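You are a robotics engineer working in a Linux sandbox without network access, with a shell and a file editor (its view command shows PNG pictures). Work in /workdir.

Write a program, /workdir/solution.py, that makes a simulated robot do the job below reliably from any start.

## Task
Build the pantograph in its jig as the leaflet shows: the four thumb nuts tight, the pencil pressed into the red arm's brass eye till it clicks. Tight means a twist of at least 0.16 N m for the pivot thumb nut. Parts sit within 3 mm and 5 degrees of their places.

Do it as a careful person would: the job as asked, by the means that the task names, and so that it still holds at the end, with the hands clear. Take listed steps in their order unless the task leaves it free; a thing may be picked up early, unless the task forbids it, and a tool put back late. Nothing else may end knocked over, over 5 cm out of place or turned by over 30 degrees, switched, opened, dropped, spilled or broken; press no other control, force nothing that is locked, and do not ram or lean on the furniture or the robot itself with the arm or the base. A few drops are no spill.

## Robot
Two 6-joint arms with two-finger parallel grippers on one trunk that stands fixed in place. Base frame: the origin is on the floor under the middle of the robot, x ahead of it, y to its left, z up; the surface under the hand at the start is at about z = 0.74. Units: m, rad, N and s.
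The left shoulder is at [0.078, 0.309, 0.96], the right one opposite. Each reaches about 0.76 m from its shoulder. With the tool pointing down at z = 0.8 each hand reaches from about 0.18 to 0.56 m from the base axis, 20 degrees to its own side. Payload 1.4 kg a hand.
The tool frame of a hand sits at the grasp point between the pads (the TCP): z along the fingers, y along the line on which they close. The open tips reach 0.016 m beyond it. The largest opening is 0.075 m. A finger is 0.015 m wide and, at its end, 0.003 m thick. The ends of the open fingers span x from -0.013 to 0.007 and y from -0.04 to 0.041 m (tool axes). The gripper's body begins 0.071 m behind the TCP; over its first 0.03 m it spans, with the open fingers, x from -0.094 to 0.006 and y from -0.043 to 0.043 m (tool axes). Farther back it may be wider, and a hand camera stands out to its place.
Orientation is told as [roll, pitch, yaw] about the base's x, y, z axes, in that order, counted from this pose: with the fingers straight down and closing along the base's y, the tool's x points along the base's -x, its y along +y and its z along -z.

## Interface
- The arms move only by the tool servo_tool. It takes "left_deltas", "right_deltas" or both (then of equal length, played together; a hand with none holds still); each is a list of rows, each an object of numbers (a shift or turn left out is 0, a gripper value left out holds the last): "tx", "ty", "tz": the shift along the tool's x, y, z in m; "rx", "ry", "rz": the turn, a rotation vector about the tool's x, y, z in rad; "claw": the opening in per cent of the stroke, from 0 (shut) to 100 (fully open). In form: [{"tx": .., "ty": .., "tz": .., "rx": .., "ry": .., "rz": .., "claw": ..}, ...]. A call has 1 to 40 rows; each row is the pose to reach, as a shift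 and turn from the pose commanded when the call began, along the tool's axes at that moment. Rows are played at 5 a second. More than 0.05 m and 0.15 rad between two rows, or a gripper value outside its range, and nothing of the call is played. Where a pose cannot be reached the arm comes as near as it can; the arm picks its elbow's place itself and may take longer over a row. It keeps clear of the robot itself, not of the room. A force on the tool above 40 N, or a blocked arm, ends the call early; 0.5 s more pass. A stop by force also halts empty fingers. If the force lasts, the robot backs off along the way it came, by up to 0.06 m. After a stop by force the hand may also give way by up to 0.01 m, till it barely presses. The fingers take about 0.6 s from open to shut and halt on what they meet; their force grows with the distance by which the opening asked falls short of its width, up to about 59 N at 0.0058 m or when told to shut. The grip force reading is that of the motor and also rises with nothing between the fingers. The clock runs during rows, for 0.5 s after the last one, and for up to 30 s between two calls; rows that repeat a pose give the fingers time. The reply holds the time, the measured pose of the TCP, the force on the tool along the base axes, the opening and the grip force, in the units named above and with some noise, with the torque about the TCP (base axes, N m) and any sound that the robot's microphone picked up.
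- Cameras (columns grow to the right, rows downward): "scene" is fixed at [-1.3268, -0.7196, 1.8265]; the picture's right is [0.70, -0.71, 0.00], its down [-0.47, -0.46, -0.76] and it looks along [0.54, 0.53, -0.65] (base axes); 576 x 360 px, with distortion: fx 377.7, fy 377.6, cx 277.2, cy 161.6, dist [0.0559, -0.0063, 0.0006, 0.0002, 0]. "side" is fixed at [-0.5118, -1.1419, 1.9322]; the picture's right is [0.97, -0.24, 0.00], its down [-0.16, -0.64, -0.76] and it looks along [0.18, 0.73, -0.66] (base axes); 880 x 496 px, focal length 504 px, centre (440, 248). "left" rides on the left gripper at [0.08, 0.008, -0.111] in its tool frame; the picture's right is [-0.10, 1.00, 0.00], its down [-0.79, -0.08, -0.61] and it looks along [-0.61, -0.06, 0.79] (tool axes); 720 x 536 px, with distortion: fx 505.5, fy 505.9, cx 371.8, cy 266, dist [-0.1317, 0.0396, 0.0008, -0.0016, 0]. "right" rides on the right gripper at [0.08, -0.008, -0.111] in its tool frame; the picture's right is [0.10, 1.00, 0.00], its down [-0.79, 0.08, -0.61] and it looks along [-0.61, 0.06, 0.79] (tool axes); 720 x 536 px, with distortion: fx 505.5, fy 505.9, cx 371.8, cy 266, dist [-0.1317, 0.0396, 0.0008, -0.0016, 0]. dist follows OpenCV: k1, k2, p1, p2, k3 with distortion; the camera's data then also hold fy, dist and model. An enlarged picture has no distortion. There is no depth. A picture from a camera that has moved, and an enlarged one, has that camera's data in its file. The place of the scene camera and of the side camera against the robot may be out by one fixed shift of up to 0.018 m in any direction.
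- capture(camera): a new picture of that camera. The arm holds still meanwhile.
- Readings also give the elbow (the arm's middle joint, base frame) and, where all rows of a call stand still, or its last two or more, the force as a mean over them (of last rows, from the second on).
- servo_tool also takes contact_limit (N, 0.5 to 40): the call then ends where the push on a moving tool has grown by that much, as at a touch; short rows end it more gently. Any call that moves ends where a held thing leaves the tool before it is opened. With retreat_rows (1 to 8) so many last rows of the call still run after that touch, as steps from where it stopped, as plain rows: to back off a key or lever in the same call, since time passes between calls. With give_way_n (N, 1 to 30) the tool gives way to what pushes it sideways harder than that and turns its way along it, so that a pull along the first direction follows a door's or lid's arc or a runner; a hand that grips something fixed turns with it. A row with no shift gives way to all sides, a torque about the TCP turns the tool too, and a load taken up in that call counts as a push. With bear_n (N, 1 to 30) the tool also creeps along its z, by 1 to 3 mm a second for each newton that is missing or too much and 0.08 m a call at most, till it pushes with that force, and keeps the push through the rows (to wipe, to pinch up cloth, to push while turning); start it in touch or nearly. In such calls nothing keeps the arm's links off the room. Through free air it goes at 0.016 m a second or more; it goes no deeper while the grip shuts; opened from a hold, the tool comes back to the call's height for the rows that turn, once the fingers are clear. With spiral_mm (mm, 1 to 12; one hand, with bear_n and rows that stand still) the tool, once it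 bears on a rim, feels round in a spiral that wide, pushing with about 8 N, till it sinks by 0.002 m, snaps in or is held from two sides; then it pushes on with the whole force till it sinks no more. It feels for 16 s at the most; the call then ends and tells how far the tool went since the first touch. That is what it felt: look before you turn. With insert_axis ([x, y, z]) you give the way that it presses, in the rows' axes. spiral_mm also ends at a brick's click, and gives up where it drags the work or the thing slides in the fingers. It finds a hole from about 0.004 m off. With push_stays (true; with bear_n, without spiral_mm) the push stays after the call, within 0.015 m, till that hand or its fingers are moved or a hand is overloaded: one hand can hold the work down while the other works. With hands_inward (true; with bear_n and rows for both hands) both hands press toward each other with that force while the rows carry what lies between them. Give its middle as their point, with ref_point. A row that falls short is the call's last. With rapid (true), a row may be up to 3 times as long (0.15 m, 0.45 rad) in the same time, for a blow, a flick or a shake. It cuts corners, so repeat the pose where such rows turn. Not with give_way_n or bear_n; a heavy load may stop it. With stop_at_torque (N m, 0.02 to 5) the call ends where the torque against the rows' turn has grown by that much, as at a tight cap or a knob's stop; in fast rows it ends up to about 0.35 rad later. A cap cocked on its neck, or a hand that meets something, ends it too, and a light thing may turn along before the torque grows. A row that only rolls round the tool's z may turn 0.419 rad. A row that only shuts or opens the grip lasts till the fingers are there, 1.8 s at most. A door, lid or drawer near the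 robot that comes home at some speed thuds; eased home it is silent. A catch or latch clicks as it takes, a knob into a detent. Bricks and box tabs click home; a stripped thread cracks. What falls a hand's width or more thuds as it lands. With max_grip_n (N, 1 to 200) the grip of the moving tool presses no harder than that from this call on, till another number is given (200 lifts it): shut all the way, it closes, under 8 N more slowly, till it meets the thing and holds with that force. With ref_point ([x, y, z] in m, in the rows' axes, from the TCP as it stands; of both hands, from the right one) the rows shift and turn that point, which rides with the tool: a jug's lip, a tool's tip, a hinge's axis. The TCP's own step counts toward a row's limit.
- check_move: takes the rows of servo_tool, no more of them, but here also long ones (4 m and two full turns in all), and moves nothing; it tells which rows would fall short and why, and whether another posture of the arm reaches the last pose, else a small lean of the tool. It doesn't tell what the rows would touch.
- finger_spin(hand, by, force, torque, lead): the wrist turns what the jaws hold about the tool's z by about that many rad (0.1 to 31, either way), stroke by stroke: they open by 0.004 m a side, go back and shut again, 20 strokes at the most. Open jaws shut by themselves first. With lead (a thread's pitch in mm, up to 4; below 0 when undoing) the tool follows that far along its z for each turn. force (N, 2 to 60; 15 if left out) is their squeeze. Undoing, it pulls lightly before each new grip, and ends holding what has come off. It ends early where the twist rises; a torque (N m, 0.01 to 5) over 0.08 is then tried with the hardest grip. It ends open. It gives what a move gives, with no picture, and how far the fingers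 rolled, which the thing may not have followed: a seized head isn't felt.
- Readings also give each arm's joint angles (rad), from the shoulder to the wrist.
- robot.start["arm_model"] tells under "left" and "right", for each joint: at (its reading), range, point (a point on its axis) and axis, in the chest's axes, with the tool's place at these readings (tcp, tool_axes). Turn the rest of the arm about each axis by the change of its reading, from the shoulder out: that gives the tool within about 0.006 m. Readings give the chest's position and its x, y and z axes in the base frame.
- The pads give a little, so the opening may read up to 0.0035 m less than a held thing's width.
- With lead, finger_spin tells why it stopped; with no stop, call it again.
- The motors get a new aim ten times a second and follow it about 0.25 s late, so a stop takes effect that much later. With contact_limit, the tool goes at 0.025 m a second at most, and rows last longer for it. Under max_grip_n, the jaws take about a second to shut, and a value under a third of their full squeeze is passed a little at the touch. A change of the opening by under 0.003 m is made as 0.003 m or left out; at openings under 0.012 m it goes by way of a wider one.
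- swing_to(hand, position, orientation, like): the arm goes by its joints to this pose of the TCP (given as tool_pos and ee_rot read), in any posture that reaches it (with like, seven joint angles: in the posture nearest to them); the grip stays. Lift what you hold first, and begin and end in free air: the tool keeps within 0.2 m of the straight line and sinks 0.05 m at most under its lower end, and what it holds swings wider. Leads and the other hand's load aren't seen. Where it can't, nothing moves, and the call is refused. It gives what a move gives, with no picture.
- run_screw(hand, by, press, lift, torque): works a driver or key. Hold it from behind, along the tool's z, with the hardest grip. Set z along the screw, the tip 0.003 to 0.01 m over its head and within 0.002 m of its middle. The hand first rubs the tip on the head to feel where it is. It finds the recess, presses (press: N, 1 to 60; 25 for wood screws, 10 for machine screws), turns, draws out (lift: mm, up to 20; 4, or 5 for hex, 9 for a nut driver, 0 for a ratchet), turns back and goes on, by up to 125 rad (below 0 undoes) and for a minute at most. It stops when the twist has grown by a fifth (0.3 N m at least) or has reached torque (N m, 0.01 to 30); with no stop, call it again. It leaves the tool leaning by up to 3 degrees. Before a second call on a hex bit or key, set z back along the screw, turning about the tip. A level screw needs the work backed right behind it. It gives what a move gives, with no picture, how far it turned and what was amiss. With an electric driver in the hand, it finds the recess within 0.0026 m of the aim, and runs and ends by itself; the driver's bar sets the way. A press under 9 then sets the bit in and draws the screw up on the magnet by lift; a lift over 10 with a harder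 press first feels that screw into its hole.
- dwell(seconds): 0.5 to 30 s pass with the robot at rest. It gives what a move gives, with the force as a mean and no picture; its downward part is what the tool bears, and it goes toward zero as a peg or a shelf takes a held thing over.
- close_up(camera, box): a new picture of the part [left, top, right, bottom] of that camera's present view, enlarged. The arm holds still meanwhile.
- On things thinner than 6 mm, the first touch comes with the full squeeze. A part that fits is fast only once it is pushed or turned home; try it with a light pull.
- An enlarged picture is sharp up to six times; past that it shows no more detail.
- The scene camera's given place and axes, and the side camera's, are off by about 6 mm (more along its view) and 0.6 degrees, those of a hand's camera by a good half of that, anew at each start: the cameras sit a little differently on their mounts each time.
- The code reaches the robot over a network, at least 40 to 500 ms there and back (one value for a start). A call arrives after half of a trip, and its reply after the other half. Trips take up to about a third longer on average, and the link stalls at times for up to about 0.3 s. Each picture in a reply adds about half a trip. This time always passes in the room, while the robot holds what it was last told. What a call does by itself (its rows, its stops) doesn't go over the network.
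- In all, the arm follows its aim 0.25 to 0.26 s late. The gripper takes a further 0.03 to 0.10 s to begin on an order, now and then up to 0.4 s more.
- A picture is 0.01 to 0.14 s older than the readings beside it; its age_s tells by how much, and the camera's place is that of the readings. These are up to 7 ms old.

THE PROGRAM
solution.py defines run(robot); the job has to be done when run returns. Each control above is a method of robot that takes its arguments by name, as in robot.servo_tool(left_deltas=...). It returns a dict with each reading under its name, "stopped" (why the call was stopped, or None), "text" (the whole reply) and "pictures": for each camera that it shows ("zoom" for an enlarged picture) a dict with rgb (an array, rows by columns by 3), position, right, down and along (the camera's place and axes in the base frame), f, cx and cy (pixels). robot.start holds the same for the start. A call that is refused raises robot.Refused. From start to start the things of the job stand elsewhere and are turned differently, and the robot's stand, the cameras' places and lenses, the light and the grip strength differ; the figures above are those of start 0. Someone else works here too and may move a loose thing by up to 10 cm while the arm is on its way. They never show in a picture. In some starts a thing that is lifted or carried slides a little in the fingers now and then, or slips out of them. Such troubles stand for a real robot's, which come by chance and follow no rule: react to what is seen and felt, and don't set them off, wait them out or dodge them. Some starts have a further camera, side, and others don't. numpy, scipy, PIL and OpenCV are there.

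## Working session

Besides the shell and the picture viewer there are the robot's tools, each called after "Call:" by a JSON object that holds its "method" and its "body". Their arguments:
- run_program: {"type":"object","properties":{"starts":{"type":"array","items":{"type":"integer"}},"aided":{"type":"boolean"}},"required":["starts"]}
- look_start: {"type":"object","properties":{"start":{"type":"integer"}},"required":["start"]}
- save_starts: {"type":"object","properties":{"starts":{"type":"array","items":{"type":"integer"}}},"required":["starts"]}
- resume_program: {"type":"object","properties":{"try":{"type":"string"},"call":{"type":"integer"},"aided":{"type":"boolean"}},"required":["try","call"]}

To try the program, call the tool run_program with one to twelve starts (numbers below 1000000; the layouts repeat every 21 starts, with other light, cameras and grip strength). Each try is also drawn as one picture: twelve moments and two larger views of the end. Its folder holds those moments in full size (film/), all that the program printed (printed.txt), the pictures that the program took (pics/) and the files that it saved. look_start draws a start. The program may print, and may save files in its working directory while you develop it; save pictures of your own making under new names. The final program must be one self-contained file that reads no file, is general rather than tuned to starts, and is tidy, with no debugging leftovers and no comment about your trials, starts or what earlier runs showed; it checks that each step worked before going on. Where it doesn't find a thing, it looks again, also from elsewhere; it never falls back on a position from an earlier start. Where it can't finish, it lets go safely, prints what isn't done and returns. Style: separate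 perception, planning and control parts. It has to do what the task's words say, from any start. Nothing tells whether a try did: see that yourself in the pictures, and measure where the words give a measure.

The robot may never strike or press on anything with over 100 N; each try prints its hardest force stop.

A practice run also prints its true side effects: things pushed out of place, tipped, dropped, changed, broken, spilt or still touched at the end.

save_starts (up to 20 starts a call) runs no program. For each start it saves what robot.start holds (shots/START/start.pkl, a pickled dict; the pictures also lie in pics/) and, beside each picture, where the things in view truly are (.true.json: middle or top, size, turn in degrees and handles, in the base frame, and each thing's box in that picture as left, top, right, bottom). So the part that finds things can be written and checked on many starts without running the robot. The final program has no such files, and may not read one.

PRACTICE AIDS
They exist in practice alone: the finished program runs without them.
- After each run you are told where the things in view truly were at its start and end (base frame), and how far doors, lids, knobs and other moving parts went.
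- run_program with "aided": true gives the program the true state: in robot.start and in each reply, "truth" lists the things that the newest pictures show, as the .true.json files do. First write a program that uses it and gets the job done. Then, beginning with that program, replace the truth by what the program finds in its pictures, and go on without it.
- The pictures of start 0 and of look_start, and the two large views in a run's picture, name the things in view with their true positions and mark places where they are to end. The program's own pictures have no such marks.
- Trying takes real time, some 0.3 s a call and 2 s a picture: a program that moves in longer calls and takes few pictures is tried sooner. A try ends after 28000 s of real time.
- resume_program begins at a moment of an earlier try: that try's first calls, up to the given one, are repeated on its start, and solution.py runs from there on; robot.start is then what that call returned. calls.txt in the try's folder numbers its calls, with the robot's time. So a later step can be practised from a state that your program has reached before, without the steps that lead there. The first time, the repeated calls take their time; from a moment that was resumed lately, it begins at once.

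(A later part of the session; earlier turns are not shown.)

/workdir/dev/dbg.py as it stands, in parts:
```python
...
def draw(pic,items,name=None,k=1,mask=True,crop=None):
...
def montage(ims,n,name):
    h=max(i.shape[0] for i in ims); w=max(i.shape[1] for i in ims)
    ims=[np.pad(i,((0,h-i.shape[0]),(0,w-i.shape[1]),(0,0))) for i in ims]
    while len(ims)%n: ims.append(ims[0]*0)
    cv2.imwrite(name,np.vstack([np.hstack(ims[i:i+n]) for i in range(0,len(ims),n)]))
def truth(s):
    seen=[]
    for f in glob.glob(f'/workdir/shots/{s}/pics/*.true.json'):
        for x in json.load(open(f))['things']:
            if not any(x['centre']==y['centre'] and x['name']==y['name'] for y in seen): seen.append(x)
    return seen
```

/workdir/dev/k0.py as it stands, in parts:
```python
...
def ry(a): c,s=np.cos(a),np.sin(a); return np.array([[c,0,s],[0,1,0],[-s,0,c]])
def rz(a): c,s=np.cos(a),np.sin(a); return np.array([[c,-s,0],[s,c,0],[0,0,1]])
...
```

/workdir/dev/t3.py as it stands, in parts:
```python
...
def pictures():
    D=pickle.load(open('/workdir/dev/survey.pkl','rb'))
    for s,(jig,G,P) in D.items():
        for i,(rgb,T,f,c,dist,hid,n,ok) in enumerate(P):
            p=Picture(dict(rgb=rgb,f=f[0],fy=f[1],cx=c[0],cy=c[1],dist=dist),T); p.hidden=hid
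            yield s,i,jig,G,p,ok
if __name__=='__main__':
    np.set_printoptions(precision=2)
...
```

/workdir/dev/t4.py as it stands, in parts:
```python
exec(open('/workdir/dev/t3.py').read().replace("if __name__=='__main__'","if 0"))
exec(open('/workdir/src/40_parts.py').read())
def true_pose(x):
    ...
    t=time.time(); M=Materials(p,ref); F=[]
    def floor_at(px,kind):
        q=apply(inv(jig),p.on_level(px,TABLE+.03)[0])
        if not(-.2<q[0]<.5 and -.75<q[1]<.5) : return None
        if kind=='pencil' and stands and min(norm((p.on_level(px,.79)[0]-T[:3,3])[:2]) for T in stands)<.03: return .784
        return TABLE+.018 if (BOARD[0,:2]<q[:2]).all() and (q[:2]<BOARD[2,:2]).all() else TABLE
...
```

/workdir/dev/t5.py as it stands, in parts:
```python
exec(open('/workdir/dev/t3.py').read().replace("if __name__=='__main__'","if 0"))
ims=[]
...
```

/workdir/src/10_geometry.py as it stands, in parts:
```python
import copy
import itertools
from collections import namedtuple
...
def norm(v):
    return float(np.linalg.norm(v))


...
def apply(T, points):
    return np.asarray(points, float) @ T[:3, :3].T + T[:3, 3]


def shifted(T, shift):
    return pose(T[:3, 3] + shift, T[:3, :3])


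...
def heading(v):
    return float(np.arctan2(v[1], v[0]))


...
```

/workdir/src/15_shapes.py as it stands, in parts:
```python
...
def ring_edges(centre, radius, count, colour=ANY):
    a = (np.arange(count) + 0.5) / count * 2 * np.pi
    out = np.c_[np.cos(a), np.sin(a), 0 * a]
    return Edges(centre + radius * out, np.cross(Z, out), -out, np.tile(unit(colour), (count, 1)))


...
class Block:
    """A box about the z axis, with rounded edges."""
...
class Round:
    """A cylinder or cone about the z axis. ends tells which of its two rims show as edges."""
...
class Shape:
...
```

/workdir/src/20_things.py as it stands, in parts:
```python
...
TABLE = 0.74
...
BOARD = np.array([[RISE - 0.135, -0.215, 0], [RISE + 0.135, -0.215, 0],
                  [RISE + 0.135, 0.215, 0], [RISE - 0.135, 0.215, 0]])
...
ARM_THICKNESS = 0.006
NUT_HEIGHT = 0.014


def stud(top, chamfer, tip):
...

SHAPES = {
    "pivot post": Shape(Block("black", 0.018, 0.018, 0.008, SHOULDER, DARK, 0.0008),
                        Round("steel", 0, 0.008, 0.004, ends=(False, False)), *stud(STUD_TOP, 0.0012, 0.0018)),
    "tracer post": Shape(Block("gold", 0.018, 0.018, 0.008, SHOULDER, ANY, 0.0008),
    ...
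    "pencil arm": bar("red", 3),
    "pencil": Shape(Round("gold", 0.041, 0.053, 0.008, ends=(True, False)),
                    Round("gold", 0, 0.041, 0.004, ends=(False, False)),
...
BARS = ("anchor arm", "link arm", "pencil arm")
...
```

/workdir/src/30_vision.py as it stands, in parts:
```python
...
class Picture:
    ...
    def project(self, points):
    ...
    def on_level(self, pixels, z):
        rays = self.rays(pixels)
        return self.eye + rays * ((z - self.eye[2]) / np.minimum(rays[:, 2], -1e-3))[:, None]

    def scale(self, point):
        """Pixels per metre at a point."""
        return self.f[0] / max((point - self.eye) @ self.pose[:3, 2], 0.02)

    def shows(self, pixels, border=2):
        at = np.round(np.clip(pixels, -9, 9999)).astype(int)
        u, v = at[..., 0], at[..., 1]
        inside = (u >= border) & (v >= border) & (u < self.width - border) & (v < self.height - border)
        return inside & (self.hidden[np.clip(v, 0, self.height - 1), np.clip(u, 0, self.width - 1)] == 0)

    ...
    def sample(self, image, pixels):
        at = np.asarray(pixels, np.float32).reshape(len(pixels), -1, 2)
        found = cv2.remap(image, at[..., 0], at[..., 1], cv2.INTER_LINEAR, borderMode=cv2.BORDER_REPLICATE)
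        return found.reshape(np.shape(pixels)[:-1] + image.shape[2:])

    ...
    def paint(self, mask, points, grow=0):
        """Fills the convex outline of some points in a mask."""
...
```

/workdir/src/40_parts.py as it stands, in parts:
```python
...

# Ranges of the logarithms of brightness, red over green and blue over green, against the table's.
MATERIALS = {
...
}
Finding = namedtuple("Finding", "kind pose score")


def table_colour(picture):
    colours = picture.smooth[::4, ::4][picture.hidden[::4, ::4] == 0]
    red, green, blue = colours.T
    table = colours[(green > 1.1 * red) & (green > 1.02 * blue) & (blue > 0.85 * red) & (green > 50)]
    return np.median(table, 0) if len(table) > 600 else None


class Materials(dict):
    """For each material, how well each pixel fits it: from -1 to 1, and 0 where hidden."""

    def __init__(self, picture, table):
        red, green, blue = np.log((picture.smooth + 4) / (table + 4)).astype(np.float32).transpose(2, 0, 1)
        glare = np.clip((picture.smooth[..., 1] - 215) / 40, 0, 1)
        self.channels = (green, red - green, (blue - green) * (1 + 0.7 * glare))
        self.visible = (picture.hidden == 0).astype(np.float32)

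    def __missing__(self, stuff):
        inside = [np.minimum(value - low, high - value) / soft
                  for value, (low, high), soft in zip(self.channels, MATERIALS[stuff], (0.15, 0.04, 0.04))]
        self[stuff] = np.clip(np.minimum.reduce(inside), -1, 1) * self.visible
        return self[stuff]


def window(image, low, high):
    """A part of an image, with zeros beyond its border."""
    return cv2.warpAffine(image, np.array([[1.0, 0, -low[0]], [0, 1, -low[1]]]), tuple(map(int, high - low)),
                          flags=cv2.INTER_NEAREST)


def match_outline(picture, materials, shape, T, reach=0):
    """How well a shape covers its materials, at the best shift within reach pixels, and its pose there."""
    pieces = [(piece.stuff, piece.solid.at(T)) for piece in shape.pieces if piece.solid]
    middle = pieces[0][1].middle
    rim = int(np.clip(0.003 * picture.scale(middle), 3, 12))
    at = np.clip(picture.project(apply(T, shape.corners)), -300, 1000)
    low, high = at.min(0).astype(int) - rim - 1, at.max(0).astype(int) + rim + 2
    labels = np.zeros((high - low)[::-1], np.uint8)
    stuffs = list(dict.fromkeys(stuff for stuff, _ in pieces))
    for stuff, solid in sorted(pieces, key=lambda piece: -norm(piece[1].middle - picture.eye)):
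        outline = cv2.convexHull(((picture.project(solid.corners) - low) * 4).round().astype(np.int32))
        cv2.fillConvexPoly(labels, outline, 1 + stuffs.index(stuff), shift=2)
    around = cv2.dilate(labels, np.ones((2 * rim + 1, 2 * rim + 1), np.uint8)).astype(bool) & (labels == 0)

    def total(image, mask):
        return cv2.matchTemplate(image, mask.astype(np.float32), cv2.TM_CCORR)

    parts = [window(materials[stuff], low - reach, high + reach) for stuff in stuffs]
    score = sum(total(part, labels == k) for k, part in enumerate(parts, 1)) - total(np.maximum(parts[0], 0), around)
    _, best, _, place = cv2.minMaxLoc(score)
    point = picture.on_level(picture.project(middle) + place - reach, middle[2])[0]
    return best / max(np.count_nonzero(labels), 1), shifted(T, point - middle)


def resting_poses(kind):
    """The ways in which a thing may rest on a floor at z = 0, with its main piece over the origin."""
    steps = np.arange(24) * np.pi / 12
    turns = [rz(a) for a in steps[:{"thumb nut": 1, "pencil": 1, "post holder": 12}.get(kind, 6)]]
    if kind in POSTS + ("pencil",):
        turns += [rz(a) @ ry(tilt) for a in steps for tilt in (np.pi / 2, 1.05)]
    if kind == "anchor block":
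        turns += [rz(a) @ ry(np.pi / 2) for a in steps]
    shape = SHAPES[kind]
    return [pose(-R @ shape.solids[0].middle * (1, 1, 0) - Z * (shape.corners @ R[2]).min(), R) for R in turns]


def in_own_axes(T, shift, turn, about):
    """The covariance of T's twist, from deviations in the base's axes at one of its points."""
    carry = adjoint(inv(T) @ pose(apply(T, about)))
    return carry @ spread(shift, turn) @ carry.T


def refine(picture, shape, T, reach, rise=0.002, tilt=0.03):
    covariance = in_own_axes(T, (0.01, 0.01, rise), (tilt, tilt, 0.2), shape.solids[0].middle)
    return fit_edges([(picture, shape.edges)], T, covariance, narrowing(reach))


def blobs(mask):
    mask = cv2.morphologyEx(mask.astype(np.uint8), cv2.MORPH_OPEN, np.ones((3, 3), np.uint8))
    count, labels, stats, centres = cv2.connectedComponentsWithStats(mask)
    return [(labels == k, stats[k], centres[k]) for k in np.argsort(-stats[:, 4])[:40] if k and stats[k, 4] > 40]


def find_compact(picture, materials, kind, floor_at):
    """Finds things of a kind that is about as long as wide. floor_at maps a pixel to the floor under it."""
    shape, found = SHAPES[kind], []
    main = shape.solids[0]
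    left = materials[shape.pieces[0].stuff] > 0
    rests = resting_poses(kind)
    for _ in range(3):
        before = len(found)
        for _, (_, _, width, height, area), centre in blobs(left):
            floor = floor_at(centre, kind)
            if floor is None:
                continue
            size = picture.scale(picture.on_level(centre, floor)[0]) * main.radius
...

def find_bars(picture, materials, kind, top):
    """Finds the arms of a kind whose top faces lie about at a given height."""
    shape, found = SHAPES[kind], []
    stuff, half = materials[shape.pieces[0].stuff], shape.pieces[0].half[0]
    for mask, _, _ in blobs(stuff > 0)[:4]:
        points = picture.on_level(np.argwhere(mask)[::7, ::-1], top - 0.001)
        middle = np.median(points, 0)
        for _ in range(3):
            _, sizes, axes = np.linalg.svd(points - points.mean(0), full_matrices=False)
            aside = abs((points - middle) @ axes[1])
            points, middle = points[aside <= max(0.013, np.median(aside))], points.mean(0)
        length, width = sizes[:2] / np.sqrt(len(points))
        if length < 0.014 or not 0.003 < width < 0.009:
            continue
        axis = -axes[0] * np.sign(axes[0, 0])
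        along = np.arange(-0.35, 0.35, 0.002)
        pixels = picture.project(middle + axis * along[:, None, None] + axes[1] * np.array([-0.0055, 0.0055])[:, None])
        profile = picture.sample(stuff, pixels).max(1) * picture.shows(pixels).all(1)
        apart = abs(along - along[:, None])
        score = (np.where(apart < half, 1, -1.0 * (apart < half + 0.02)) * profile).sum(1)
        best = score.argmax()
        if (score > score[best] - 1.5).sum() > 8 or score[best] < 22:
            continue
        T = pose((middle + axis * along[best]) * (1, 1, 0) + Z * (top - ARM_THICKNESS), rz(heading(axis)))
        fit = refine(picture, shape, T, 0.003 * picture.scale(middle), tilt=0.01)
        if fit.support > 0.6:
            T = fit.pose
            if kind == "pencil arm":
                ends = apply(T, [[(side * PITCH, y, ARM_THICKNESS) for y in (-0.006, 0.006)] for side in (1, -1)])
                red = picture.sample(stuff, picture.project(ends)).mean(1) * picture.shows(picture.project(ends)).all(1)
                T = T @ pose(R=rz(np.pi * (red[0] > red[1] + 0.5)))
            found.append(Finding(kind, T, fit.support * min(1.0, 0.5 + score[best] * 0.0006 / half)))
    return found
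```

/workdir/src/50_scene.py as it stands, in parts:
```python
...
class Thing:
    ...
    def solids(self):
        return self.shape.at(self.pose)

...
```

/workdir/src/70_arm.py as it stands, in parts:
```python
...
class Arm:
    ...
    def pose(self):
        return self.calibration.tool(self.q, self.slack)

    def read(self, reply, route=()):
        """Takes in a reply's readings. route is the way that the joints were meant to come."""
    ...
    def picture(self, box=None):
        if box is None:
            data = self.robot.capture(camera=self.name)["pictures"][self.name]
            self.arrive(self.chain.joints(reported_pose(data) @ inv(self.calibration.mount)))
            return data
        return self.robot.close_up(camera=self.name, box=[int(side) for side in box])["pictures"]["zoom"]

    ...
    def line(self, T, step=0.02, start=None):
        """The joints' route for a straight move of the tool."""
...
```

View /workdir/m1.png

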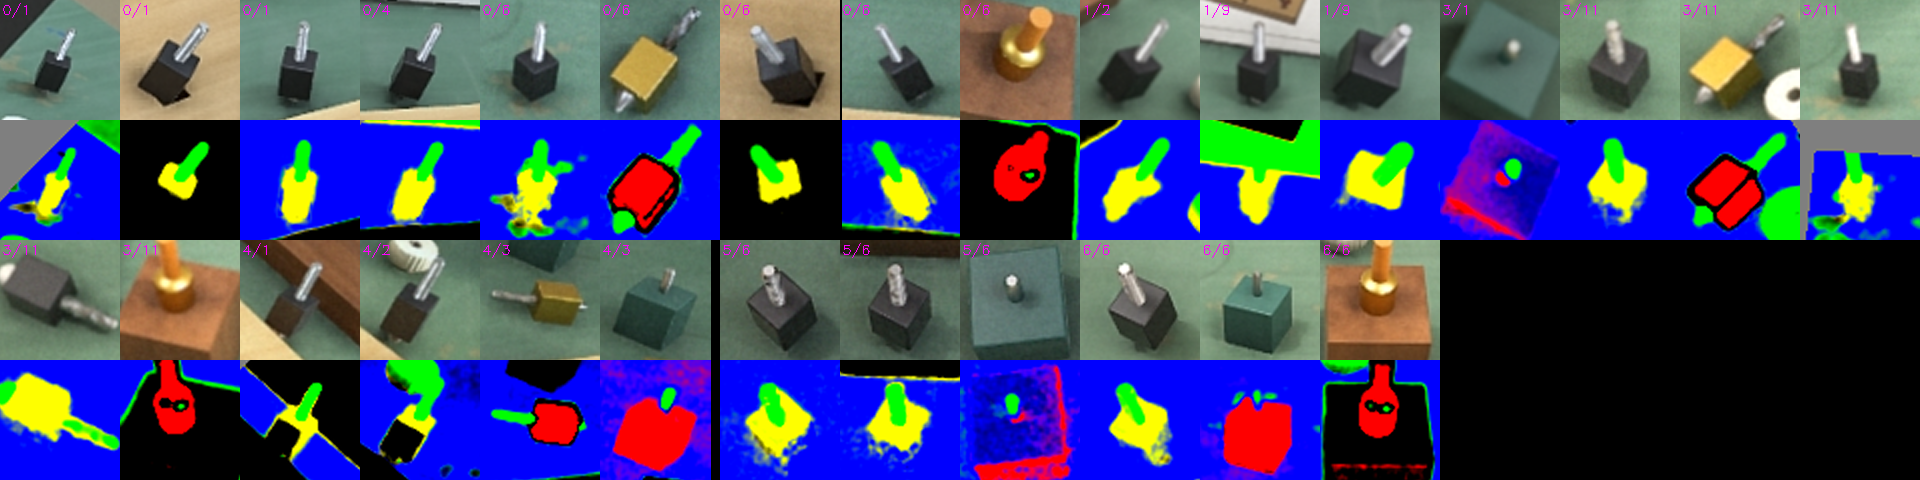

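```bash
cd /workdir; python - <<'E'
s=open('src/40_parts.py').read()
a=s.index('# Ranges of'); b=s.index('Finding =')
s=s[:a]+'''# Limits on the logarithms of a pixel's light, red, blue (each over green) and cyan (blue over red),
# all against the table's. A material may have several sets of limits.
MATERIALS = {
    "black": ({"light": (-9, -0.25), "red": (0.09, 0.38), "blue": (-0.05, 0.4)},
              {"light": (-9, -0.62), "red": (0.01, 0.54), "blue": (-0.22, 0.4), "cyan": (-9, 0.08)}),
    "white": ({"light": (-0.4, 9), "red": (0.1, 0.37), "blue": (-0.04, 0.4)},),
    "steel": ({"light": (-0.6, 9), "red": (0.08, 0.38), "blue": (-0.05, 0.4)},),
    "teal": ({"light": (-9, 0.3), "cyan": (0.075, 0.7), "red": (-0.7, 0.05), "blue": (-0.06, 0.28)},),
    "blue": ({"red": (-0.9, 0.12), "blue": (0.28, 9)},),
    "red": ({"red": (0.6, 9), "blue": (-0.09, 0.4)},),
    "yellow": ({"light": (0, 9), "red": (0.08, 0.5), "blue": (-9, -0.24)},),
    "gold": ({"red": (0.1, 1.0), "blue": (-9, -0.45)}, {"red": (0.08, 0.42), "blue": (-9, -0.27)}),
    "brown": ({"light": (-9, 0.2), "red": (0.47, 0.85), "blue": (-0.55, -0.08)},),
    "wood": ({"light": (-0.4, 9), "red": (0.15, 0.52), "blue": (-0.27, -0.04)},),
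    "table": ({"light": (-0.7, 9), "red": (-0.08, 0.09), "blue": (-0.14, 0.14), "cyan": (-0.2, 0.1)},),
}
'''+s[b:]
a=s.index('class Materials'); b=s.index('def window')
s=s[:a]+'''class Materials(dict):
    """For each material, how well each pixel fits it: from 0 to 1, and 0 where hidden."""

    def __init__(self, picture, table):
        red, green, blue = np.log((picture.smooth + 4) / (table + 4)).astype(np.float32).transpose(2, 0, 1)
        glare = np.clip((picture.smooth[..., 1] - 215) / 40, 0, 1)
        self.channels = {"light": green, "red": red - green, "blue": (blue - green) * (1 + 0.7 * glare), "cyan": blue - red}
        self.visible = (picture.hidden == 0).astype(np.float32)

    def __missing__(self, stuff):
        fits = [np.minimum.reduce([np.minimum(self.channels[name] - low, high - self.channels[name])
                                   / (0.25 if name == "light" else 0.06) for name, (low, high) in limits.items()])
                for limits in MATERIALS[stuff]]
        self[stuff] = np.clip(0.5 + np.maximum.reduce(fits), 0, 1) * self.visible
        return self[stuff]


'''+s[b:]
a=s.index('def match_outline'); b=s.index('def resting_poses')
s=s[:a]+'''def match_outline(picture, materials, shape, T, reach=0):
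    """How well a shape covers its materials, at the best shift within reach pixels, and its pose there."""
    pieces = [(piece.stuff, piece.solid.at(T)) for piece in shape.pieces if piece.solid]
    middle = pieces[0][1].middle
    rim = int(np.clip(0.004 * picture.scale(middle), 3, 14))
    at = np.clip(picture.project(apply(T, shape.corners)), -300, 1000)
    low, high = at.min(0).astype(int) - rim - 1, at.max(0).astype(int) + rim + 2
    labels = np.zeros((high - low)[::-1], np.uint8)
    stuffs = list(dict.fromkeys(stuff for stuff, _ in pieces))
    for stuff, solid in sorted(pieces, key=lambda piece: -norm(piece[1].middle - picture.eye)):
        outline = cv2.convexHull(((picture.project(solid.corners) - low) * 4).round().astype(np.int32))
        cv2.fillConvexPoly(labels, outline, 1 + stuffs.index(stuff), shift=2)
    score, area = 0, 1
    for label, stuff in enumerate(stuffs, 1):
        inside = (labels == label).astype(np.float32)
        around = cv2.dilate(inside, np.ones((2 * rim + 1, 2 * rim + 1), np.uint8)) * (labels == 0)
        weight = 2 if stuff == "steel" else 1
        image = window(materials[stuff], low - reach, high + reach)
        score, area = score + weight * cv2.matchTemplate(image, inside - 0.6 * around, cv2.TM_CCORR), area + weight * inside.sum()
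    _, best, _, place = cv2.minMaxLoc(score)
    point = picture.on_level(picture.project(middle) + place - reach, middle[2])[0]
    return best / area, shifted(T, point - middle)


def surrounded(picture, materials, centre, radius, stuff):
    """The share of a material on a visible circle of pixels."""
    pixels = centre + radius * ring_edges(0, 1, 48).point[:, :2]
    shown = picture.shows(pixels)
    return picture.sample(materials[stuff], pixels)[shown].sum() / max(shown.sum(), 20)


'''+s[b:]
a=s.index('def resting_poses'); b=s.index('def in_own_axes')
s=s[:a]+'''def resting_poses(kind):
    """The ways in which a thing may rest on a floor at z = 0, with its main piece over the origin."""
    steps = np.arange(24) * np.pi / 12
    turns = [rz(a) for a in steps[:{"thumb nut": 1, "pencil": 0, "post holder": 12}.get(kind, 6)]]
    tilts = {"pivot post": (1.57, 1.05), "tracer post": (1.57, 1.05), "anchor block": (1.57,), "pencil": (1.75, 1.35)}
    turns += [rz(a) @ ry(tilt) for a in steps for tilt in tilts.get(kind, ())]
    shape = SHAPES[kind]
    return [pose(-R @ shape.solids[0].middle * (1, 1, 0) - Z * (shape.corners @ R[2]).min(), R) for R in turns]


'''+s[b:]
a=s.index('def find_compact'); b=s.index('def find_bars')
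s=s[:a]+'''def rate(picture, materials, kind, fit):
    """How far a fitted pose can be believed."""
    shape = SHAPES[kind]
    shown = picture.shows(picture.project(apply(fit.pose, shape.corners))).mean()
    leaning = 0.3 < fit.pose[2, 2] < 0.9
    cover = match_outline(picture, materials, shape, fit.pose, 1)[0]
    return 0.6 * cover + 0.4 * fit.support * shown - 0.05 * leaning


def find_compact(picture, materials, kind, floor_at, known=()):
    """Finds things of a kind that is about as long as wide. floor_at maps a pixel to the floor under it."""
    shape, found = SHAPES[kind], []
    main, rests = shape.solids[0], resting_poses(kind)
    explained = np.zeros_like(picture.hidden)
    for solid in known:
        picture.paint(explained, solid.corners, 2)
    for _ in range(3):
        before = len(found)
        for _, (_, _, width, height, area), centre in blobs((materials[shape.pieces[0].stuff] > 0.5) & (explained == 0)):
            floor, ground = floor_at(centre)
            size = picture.scale(picture.on_level(centre, floor)[0]) * main.radius
            if not 0.4 < area / size ** 2 < 9 or max(width, height) > 8 * size:
                continue
            ground = "brown" if kind == "pencil in stand" else ground
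            if ground is None or surrounded(picture, materials, centre, max(width, height) / 2 + 0.3 * size, ground) < 0.2:
                continue
            reach = int(max(0.5 * size, max(width, height) / 2 - 0.5 * size))
            guesses = []
            for rest in rests:
                point = picture.on_level(centre, floor + apply(rest, main.middle)[2])[0]
                guesses.append(match_outline(picture, materials, shape, shifted(rest, (*point[:2], floor)), reach))
            guesses.sort(key=lambda guess: -guess[0])
            upright = [guess for guess in guesses[3:] if guess[1][2, 2] > 0.9][:1]
            fits = [refine(picture, shape, T, max(3, 0.15 * size), tilt=0.02 if T[2, 2] > 0.9 else 0.08)
                    for score, T in guesses[:3] + upright if score > max(0.25, guesses[0][0] - 0.15)]
            rated = [Finding(kind, fit.pose, rate(picture, materials, kind, fit)) for fit in fits]
            if rated and max(finding.score for finding in rated) > 0.52:
                found.append(max(rated, key=lambda finding: finding.score))
                picture.paint(explained, apply(found[-1].pose, shape.corners), 3)
        if len(found) == before:
            break
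    return found


'''+s[b:]
s=s.replace("blobs(stuff > 0)[:4]","blobs(stuff > 0.5)[:4]").replace("profile = picture.sample(stuff, pixels).max(1) *","profile = (2 * picture.sample(stuff, pixels).max(1) - 1) *")
s=s.replace("red = picture.sample(stuff, picture.project(ends)).mean(1) *","red = (2 * picture.sample(stuff, picture.project(ends)).mean(1) - 1) *")
s+='''

def find_things(picture, materials, floor_at, kinds):
    """Finds things of some kinds. Large ones come first, as their colours also fit smaller ones."""
    found = []
    for kind in BARS + ("post holder", "pencil in stand", "anchor block", "tracer post", "pivot post", "thumb nut", "pencil"):
        if kind in kinds or kind == "anchor arm":
            known = [solid for finding in found for solid in SHAPES[finding.kind].at(finding.pose)
                     if finding.kind != "post holder"]
            found += (find_bars(picture, materials, kind, REST_TOP + ARM_THICKNESS) if kind in BARS
                      else find_compact(picture, materials, kind, floor_at, known))
    return found
'''
open('src/40_parts.py','w').write(s)
s=open('src/20_things.py').read()
a=s.index('    "pencil": Shape'); b=s.index('    "post holder"')
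s=s[:a]+'''    "pencil": Shape(*PENCIL),
    "pencil in stand": Shape(*PENCIL, Block("brown", 0.044, 0.044, -0.003, 0.041)),
    "pencil stand": Shape(Block("brown", 0.044, 0.044, -0.003, 0.041)),
'''+s[b:]
s=s.replace('SHAPES = {','''PENCIL = (Round("gold", 0.041, 0.053, 0.008, ends=(True, False)), Round("gold", 0, 0.041, 0.004, ends=(False, False)),
          Round("gold", 0.053, 0.057, 0.008, 0.004, ends=(False, False)),
          Round("gold", 0.057, 0.081, 0.004, ends=(False, True)))
SHAPES = {''').replace("NUT_HEIGHT = 0.014\n","NUT_HEIGHT = 0.014\nREST_TOP = TABLE + 0.016\n")
open('src/20_things.py','w').write(s)
s=open('dev/t4.py').read()
a=s.index('    def floor_at'); b=s.index('    tt+=')
s=s[:a]+'''    def floor_at(px):
        q=apply(inv(jig),p.on_level(px,TABLE+.03)[0])
        if not(-.2<q[0]<.5 and -.75<q[1]<.5) : return TABLE,None
        return (TABLE+.018,'wood') if (BOARD[0,:2]<q[:2]).all() and (q[:2]<BOARD[2,:2]).all() else (TABLE,'table')
    F=find_things(p,M,floor_at,SHAPES)
'''+s[b:]
s=s.replace("tot={}","KIND['pantograph pencil']='pencil in stand'; KIND['pencil stand']='x'; tot={}")
open('dev/t4.py','w').write(s)
E
python dev/t4.py
```

```text
anchor arm    ok 53 err [3.  4.9] score [56.4 77.7] fp 1 miss 0
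link arm      ok 104 err [3.6 5.8] score [58.1 88.4] fp 0 miss 1
pencil arm    ok 51 err [2.8 4.9] score [59.9 76.7] fp 4 miss 2
pivot post    ok 138 err [2.8 4.6] score [65.4 82.5] fp 6 miss 3
thumb nut     ok 137 err [1.9 3. ] score [60.2 79.3] fp 16 miss 1
tracer post   ok 37 err [2.7 3.5] score [70.3 78.8] fp 11 miss 4
pencil in stand ok 33 err [6.4 9.3] score [70.7 84.7] fp 5 miss 0
anchor block  ok 32 err [ 6.6 10.1] score [57.6 85.1] fp 3 miss 4
post holder   ok 10 err [4.2 7.1] score [60.5 86. ] fp 1 miss 0
pencil        ok 0 err  score  fp 15 miss 0
0.9022480451143705
```

View /workdir/m1.png

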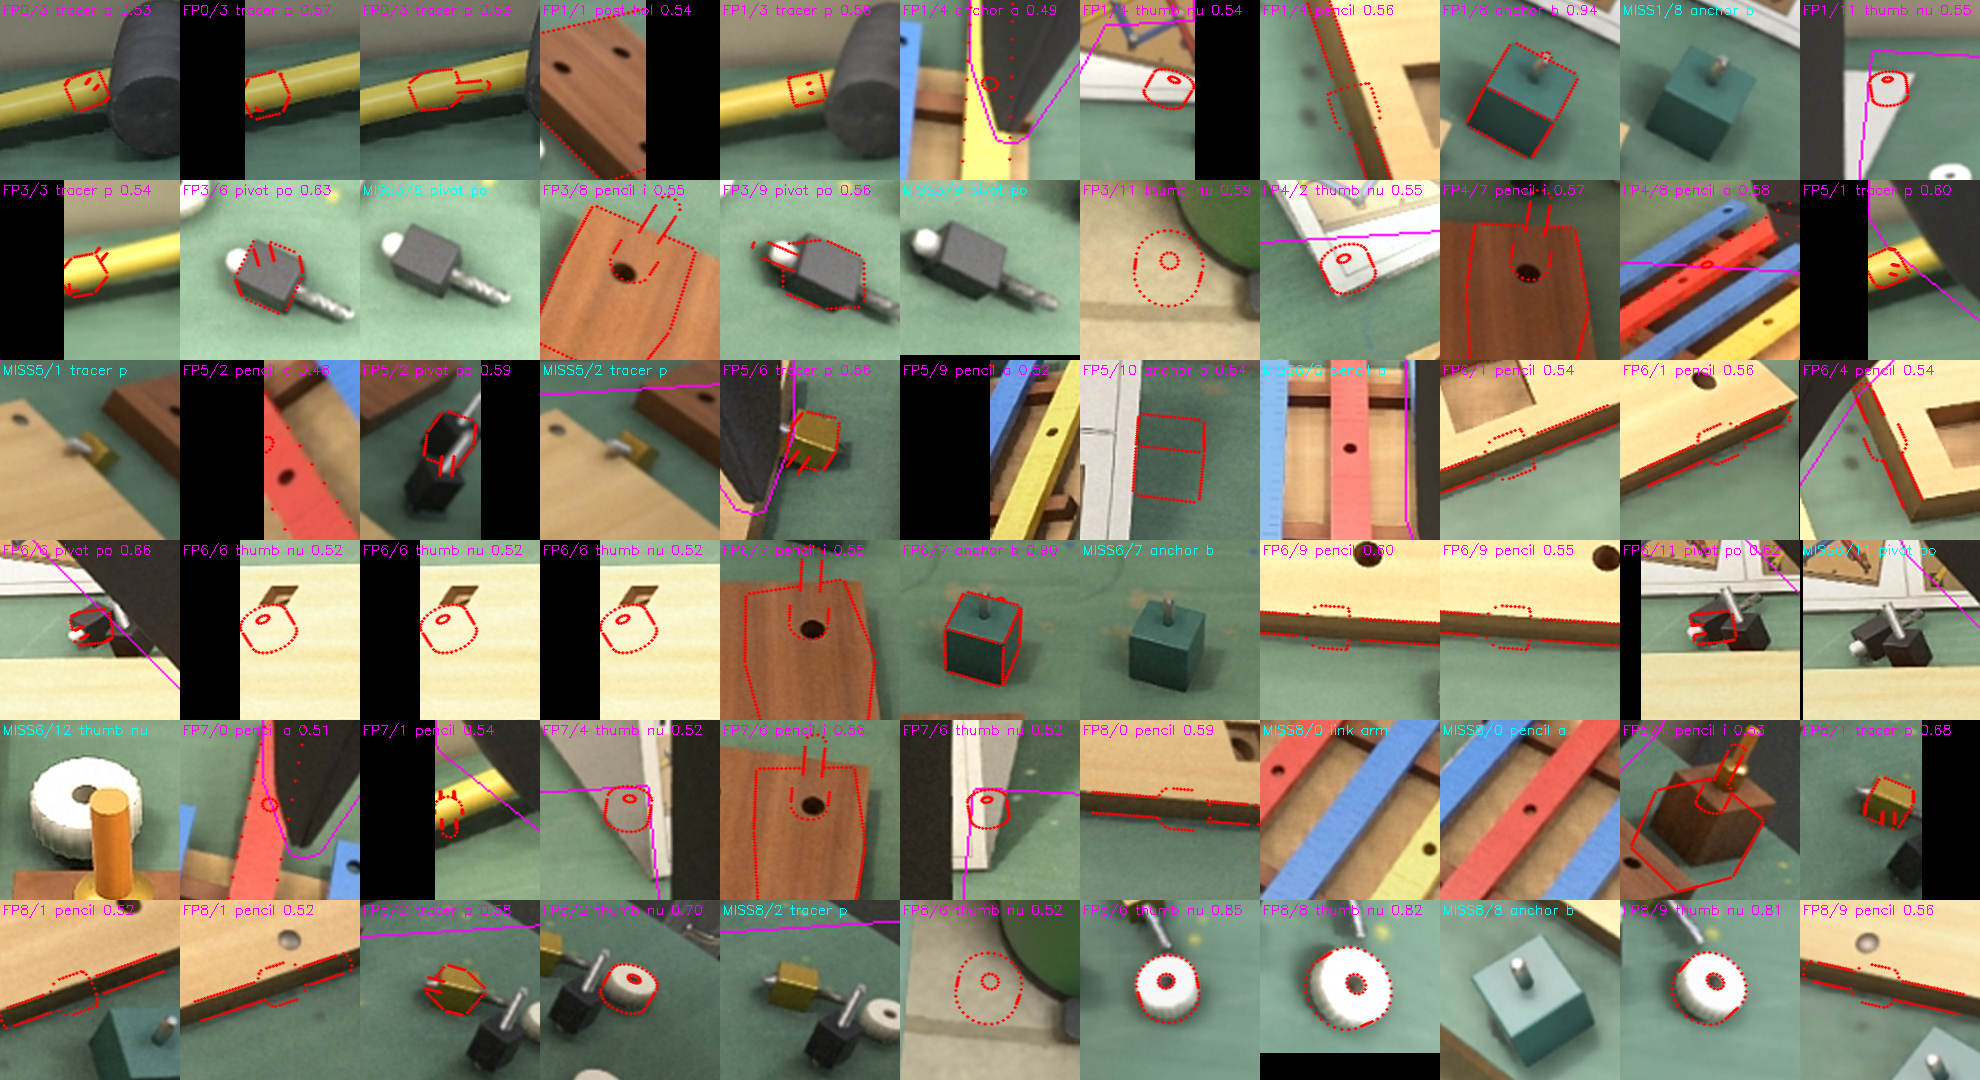

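```bash
cd /workdir; cat > dev/t6.py <<'E'
exec(open('/workdir/dev/t3.py').read().replace("if __name__=='__main__'","if 0"))
ims=[]
for s,i,jig,G,p,ok in pictures():
    if (s,i) not in {(3,6),(3,9),(3,11),(6,11),(8,2)}: continue
    M=Materials(p,table_colour(p))
    for x in truth(s):
        if x['tilt']<45: continue
        k=x['name']; c=apply(G,x['centre'])
        if not p.shows(p.project(c),20): continue
        sh=SHAPES[k]; g=[]
        for r in resting_poses(k):
            T=shifted(r,[*c[:2],TABLE]); g.append(match_outline(p,M,sh,T,25))
        g.sort(key=lambda a:-a[0])
        print(s,i,k,x['yaw'],[(round(a,2),round(np.degrees(heading((inv(G)@T)[:,2]))),round(T[2,2],1)) for a,T in g[:6]])
        q=copy.copy(p); q.rgb=(np.dstack([M[sh.pieces[0].stuff],M['steel'],M['table']])*255).astype(np.uint8)
        f=refine(p,sh,g[0][1],4,tilt=.08); print(f.support,rate(p,M,k,f))
        ims+=[draw(p,[(shown(p,sh,f.pose),(0,0,255))],k=4,crop=(c,150),mask=False),draw(q,[(shown(p,sh,g[0][1]),(255,255,255))],k=4,crop=(c,150),mask=False)]
montage(ims,6,'m1.png')
E
python dev/t6.py
```

```text
3 6 tracer post 122.0 [(np.float32(0.8), -29, np.float64(0.0)), (np.float32(0.68), -44, np.float64(0.5)), (np.float32(0.68), 166, np.float64(0.5)), (np.float32(0.63), 151, np.float64(0.0)), (np.float32(0.61), -59, np.float64(0.5)), (np.float32(0.61), 151, np.float64(0.5))]
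0.7764705882352941 0.799148017799153
3 6 pivot post -22.0 [(np.float32(0.72), 0, np.float64(1.0)), (np.float32(0.71), 0, np.float64(1.0)), (np.float32(0.7), 0, np.float64(1.0)), (np.float32(0.68), -119, np.float64(0.5)), (np.float32(0.68), 0, np.float64(1.0)), (np.float32(0.68), -119, np.float64(0.0))]
0.5 0.6590516090393066
3 9 tracer post 122.0 [(np.float32(0.77), -29, np.float64(0.0)), (np.float32(0.73), 151, np.float64(0.5)), (np.float32(0.69), -29, np.float64(0.5)), (np.float32(0.65), 0, np.float64(1.0)), (np.float32(0.62), 0, np.float64(1.0)), (np.float32(0.61), 151, np.float64(0.0))]
0.8780487804878049 0.8458356332488177
3 9 pivot post -22.0 [(np.float32(0.66), 91, np.float64(0.5)), (np.float32(0.63), 76, np.float64(0.5)), (np.float32(0.62), 0, np.float64(1.0)), (np.float32(0.61), -134, np.float64(0.5)), (np.float32(0.6), 0, np.float64(1.0)), (np.float32(0.6), -119, np.float64(0.0))]
0.5 0.5309926509857177
3 11 tracer post 122.0 [(np.float32(0.83), -29, np.float64(0.0)), (np.float32(0.73), -59, np.float64(0.5)), (np.float32(0.68), 166, np.float64(0.5)), (np.float32(0.67), -179, np.float64(0.5)), (np.float32(0.66), -44, np.float64(0.5)), (np.float32(0.63), 151, np.float64(0.0))]
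0.6744186046511628 0.7736525918162147
3 11 pivot post -22.0 [(np.float32(0.72), 0, np.float64(1.0)), (np.float32(0.71), 0, np.float64(1.0)), (np.float32(0.7), -119, np.float64(0.0)), (np.float32(0.7), 0, np.float64(1.0)), (np.float32(0.69), -119, np.float64(0.5)), (np.float32(0.68), 0, np.float64(1.0))]
0.589041095890411 0.7125719117791686
6 11 pivot post 62.0 [(np.float32(0.66), -169, np.float64(0.5)), (np.float32(0.63), 176, np.float64(0.5)), (np.float32(0.61), -34, np.float64(0.0)), (np.float32(0.59), 161, np.float64(0.5)), (np.float32(0.57), -49, np.float64(0.0)), (np.float32(0.56), -154, np.float64(0.0))]
0.7162162162162162 0.636390648178152
8 2 tracer post 35.0 [(np.float32(0.66), 89, np.float64(0.5)), (np.float32(0.64), 119, np.float64(0.5)), (np.float32(0.64), 74, np.float64(0.5)), (np.float32(0.64), -136, np.float64(0.0)), (np.float32(0.62), 104, np.float64(0.5)), (np.float32(0.61), -151, np.float64(0.0))]
0.589041095890411 0.5833759355218443
```

View /workdir/m1.png

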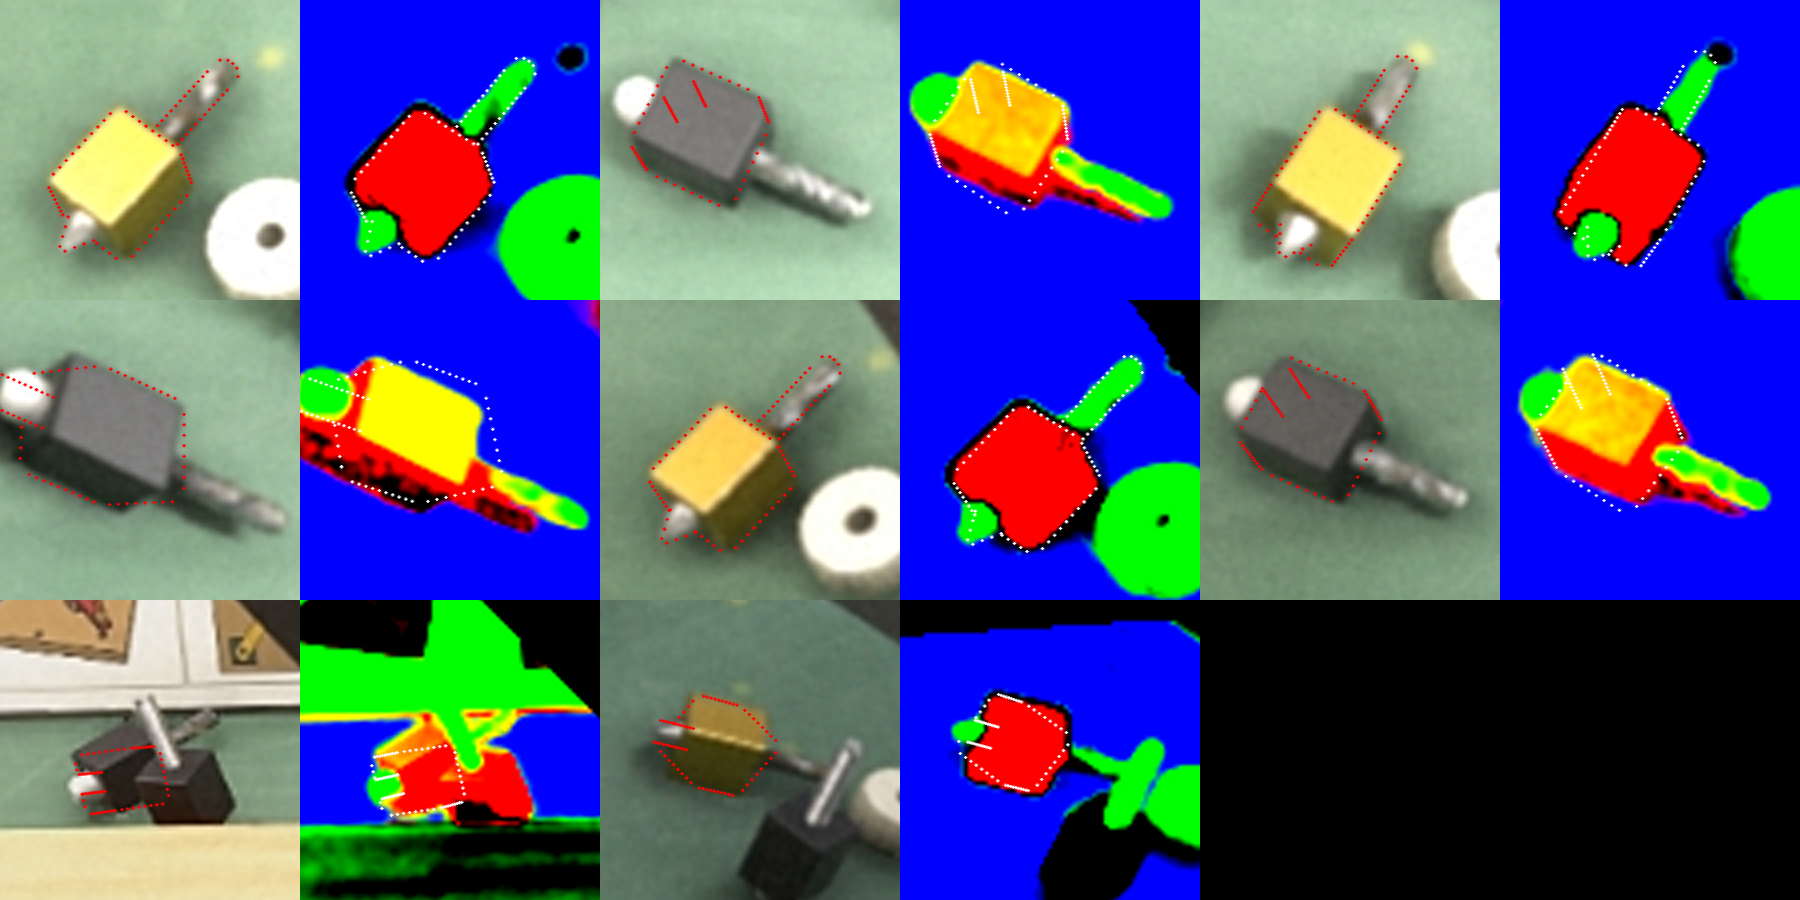

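```bash
cd /workdir; python - <<'E'
s=open('src/40_parts.py').read()
a=s.index('    score, area = 0, 1'); b=s.index('def surrounded')
s=s[:a]+'''    gain = 0
    ground = np.maximum(*(window(materials[stuff], low - reach, high + reach) for stuff in ("table", "wood")))
    for label, stuff in enumerate(stuffs, 1):
        inside = (labels == label).astype(np.float32)
        around = cv2.dilate(inside, np.ones((2 * rim + 1, 2 * rim + 1), np.uint8)) * (labels == 0)
        image = window(materials[stuff], low - reach, high + reach)
        gain += (cv2.matchTemplate(image, inside - 0.4 * around, cv2.TM_CCORR)
                 - 0.5 * cv2.matchTemplate(ground * (1 - image), inside, cv2.TM_CCORR))
    _, best, _, place = cv2.minMaxLoc(gain)
    point = picture.on_level(picture.project(middle) + place - reach, middle[2])[0]
    return Match(best, best / (1 + np.count_nonzero(labels)), shifted(T, point - middle))


'''+s[b:]
s=s.replace('Finding = namedtuple("Finding", "kind pose score")','Finding = namedtuple("Finding", "kind pose score")\nMatch = namedtuple("Match", "gain cover pose")')
a=s.index('def rate('); b=s.index('def find_compact')
s=s[:a]+'''def rate(picture, materials, kind, fit):
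    """How much a fitted pose explains, and how far it can be believed."""
    shape = SHAPES[kind]
    shown = picture.shows(picture.project(apply(fit.pose, shape.corners))).mean()
    rare = 0.3 < fit.pose[2, 2] < 0.9 or (kind == "anchor block" and fit.pose[2, 2] < 0.9)
    match = match_outline(picture, materials, shape, fit.pose, 1)
    return (match.gain * (0.5 + fit.support) * (0.85 if rare else 1),
            Finding(kind, fit.pose, 0.6 * match.cover + 0.4 * fit.support * shown))


def best_pose(picture, materials, kind, pixel, floor, reach):
    """Tries all ways of resting for a thing whose main piece shows near a pixel."""
    shape, matches = SHAPES[kind], []
    for rest in resting_poses(kind):
        point = picture.on_level(pixel, floor + apply(rest, shape.solids[0].middle)[2])[0]
        matches.append(match_outline(picture, materials, shape, shifted(rest, (*point[:2], floor)), reach))
    matches.sort(key=lambda match: -match.gain)
    if matches[0].cover < 0.3:
        return None
    tried = matches[:2]
    for tilted in (lambda T: T[2, 2] > 0.9, lambda T: abs(T[2, 2]) < 0.3):
        tried += [m for m in matches[2:] if tilted(m.pose) and m.gain > 0.75 * matches[0].gain][:1]
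    scale = picture.scale(matches[0].pose[:3, 3])
    fits = [refine(picture, shape, m.pose, max(3, 0.0025 * scale), tilt=0.02 if m.pose[2, 2] > 0.9 else 0.08) for m in tried]
    return max((rate(picture, materials, kind, fit) for fit in fits), key=lambda rated: rated[0])[1]


'''+s[b:]
a=s.index('            guesses = []'); b=s.index('        if len(found) == before')
s=s[:a]+'''            finding = best_pose(picture, materials, kind, centre, floor, reach)
            if finding and finding.score > 0.6:
                found.append(finding)
                picture.paint(explained, apply(finding.pose, shape.corners), 3)
'''+s[b:]
s=s.replace("    main, rests = shape.solids[0], resting_poses(kind)\n","    main = shape.solids[0]\n")
s=s.replace("def resting_poses","@functools.cache\ndef resting_poses")
open('src/40_parts.py','w').write(s)
s=open('src/10_geometry.py').read()
s=s.replace("import itertools","import functools\nimport itertools")
open('src/10_geometry.py','w').write(s)
s=open('src/20_things.py').read()
s=s.replace('''Round("steel", 0, 0.008, 0.004, ends=(False, False)), *stud''','''Round("white", 0.003, 0.008, 0.0045, 0.005, ends=(False, False)),
                        Round("white", 0, 0.003, 0.002, 0.0045, ends=(False, False)), *stud''')
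open('src/20_things.py','w').write(s)
E
python dev/t4.py
```

```text
anchor arm    ok 53 err [3.  4.9] score [56.4 77.7] fp 1 miss 0
link arm      ok 104 err [3.6 5.8] score [58.1 88.4] fp 0 miss 1
pencil arm    ok 51 err [2.8 4.9] score [59.9 76.7] fp 4 miss 2
pivot post    ok 139 err [2.8 4.8] score [67.9 82.3] fp 2 miss 2
thumb nut     ok 129 err [1.8 2.7] score [67.4 79.2] fp 6 miss 2
tracer post   ok 39 err [2.7 3.5] score [70.1 77.6] fp 1 miss 2
pencil in stand ok 31 err [6.6 9.3] score [77.8 83.3] fp 0 miss 0
post holder   ok 9 err [3.9 5.5] score [66.  91.6] fp 0 miss 0
anchor block  ok 27 err [5.7 7.1] score [65.2 88.1] fp 0 miss 3
pencil        ok 0 err  score  fp 2 miss 0
1.428228811117319
```

View /workdir/m1.png

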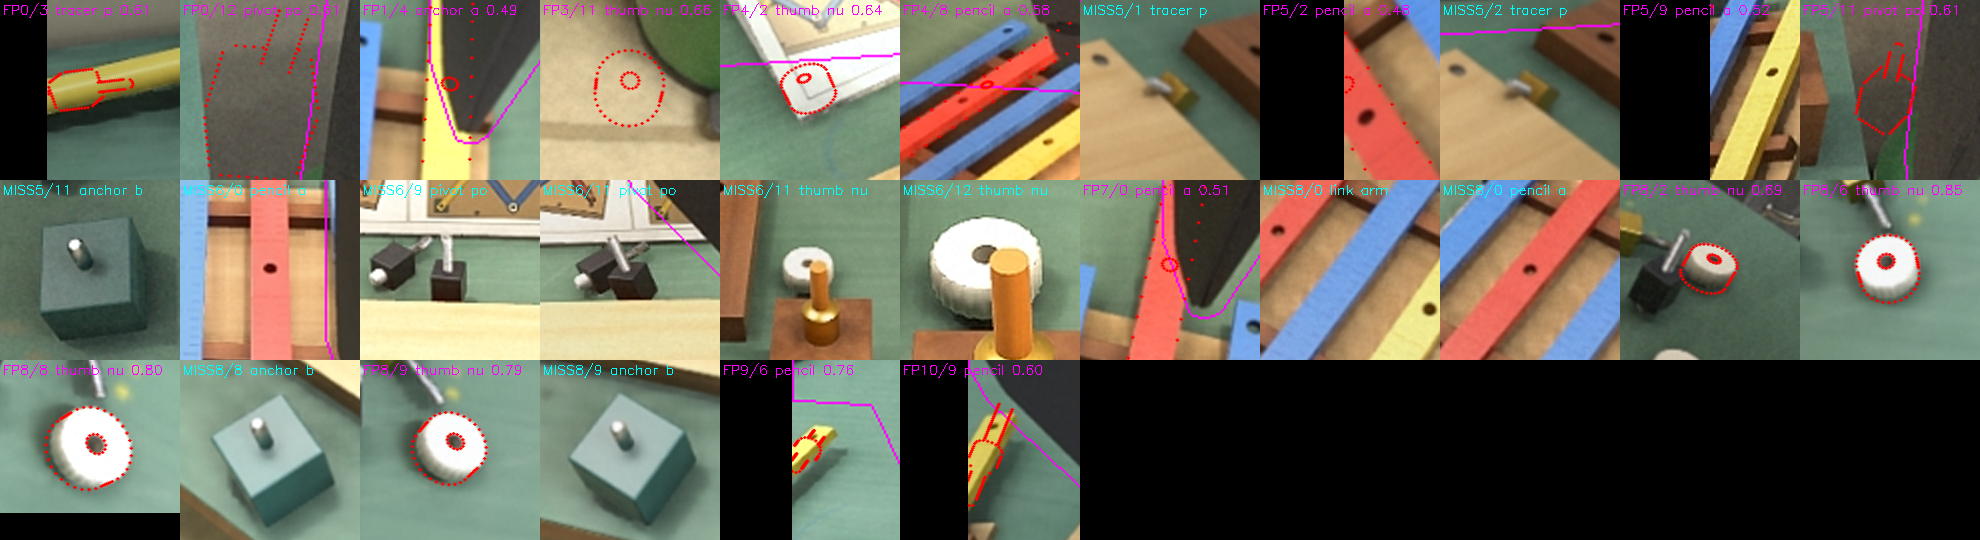

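```bash
cd /workdir; cat > dev/t7.py <<'E'
exec(open('/workdir/dev/t3.py').read().replace("if __name__=='__main__'","if 0"))
xs=np.arange(.55,-.2,-.002); ys=np.arange(.75,-.65,-.002); P=np.stack(np.meshgrid(xs,ys,indexing='ij'),-1); P=np.dstack([P,np.full(P.shape[:2],-.018)])
A={}
for s,i,jig,G,p,ok in pictures():
    W=apply(jig,P); px=p.project(W); d=W-p.eye; w=(p.shows(px)&(d@p.pose[:3,2]>.05))*(-d[...,2]/np.linalg.norm(d,axis=2))**8/(np.linalg.norm(d,axis=2)**4)
    im,best=A.setdefault(s,(np.zeros(P.shape,np.uint8),np.zeros(P.shape[:2])))
    m=w>best; im[m]=p.sample(p.rgb,px)[m]; best[m]=w[m]
ims=[]
for s,(im,_) in A.items():
    im=im[...,::-1].copy()
    for x in np.arange(-.1,.51,.1): cv2.line(im,(0,int((.55-x)/.002)),(12,int((.55-x)/.002)),(0,0,255),1); im[int(round((.55-x)/.002)),::8]=(0,0,255)
    for y in np.arange(-.6,.71,.1): im[::8,int(round((.75-y)/.002))]=(0,0,255)
    cv2.putText(im,str(s),(5,20),0,.7,(255,0,255),2); ims.append(im)
montage(ims[:9],3,'m1.png')
E
python dev/t7.py
```

```text
(no output)
```

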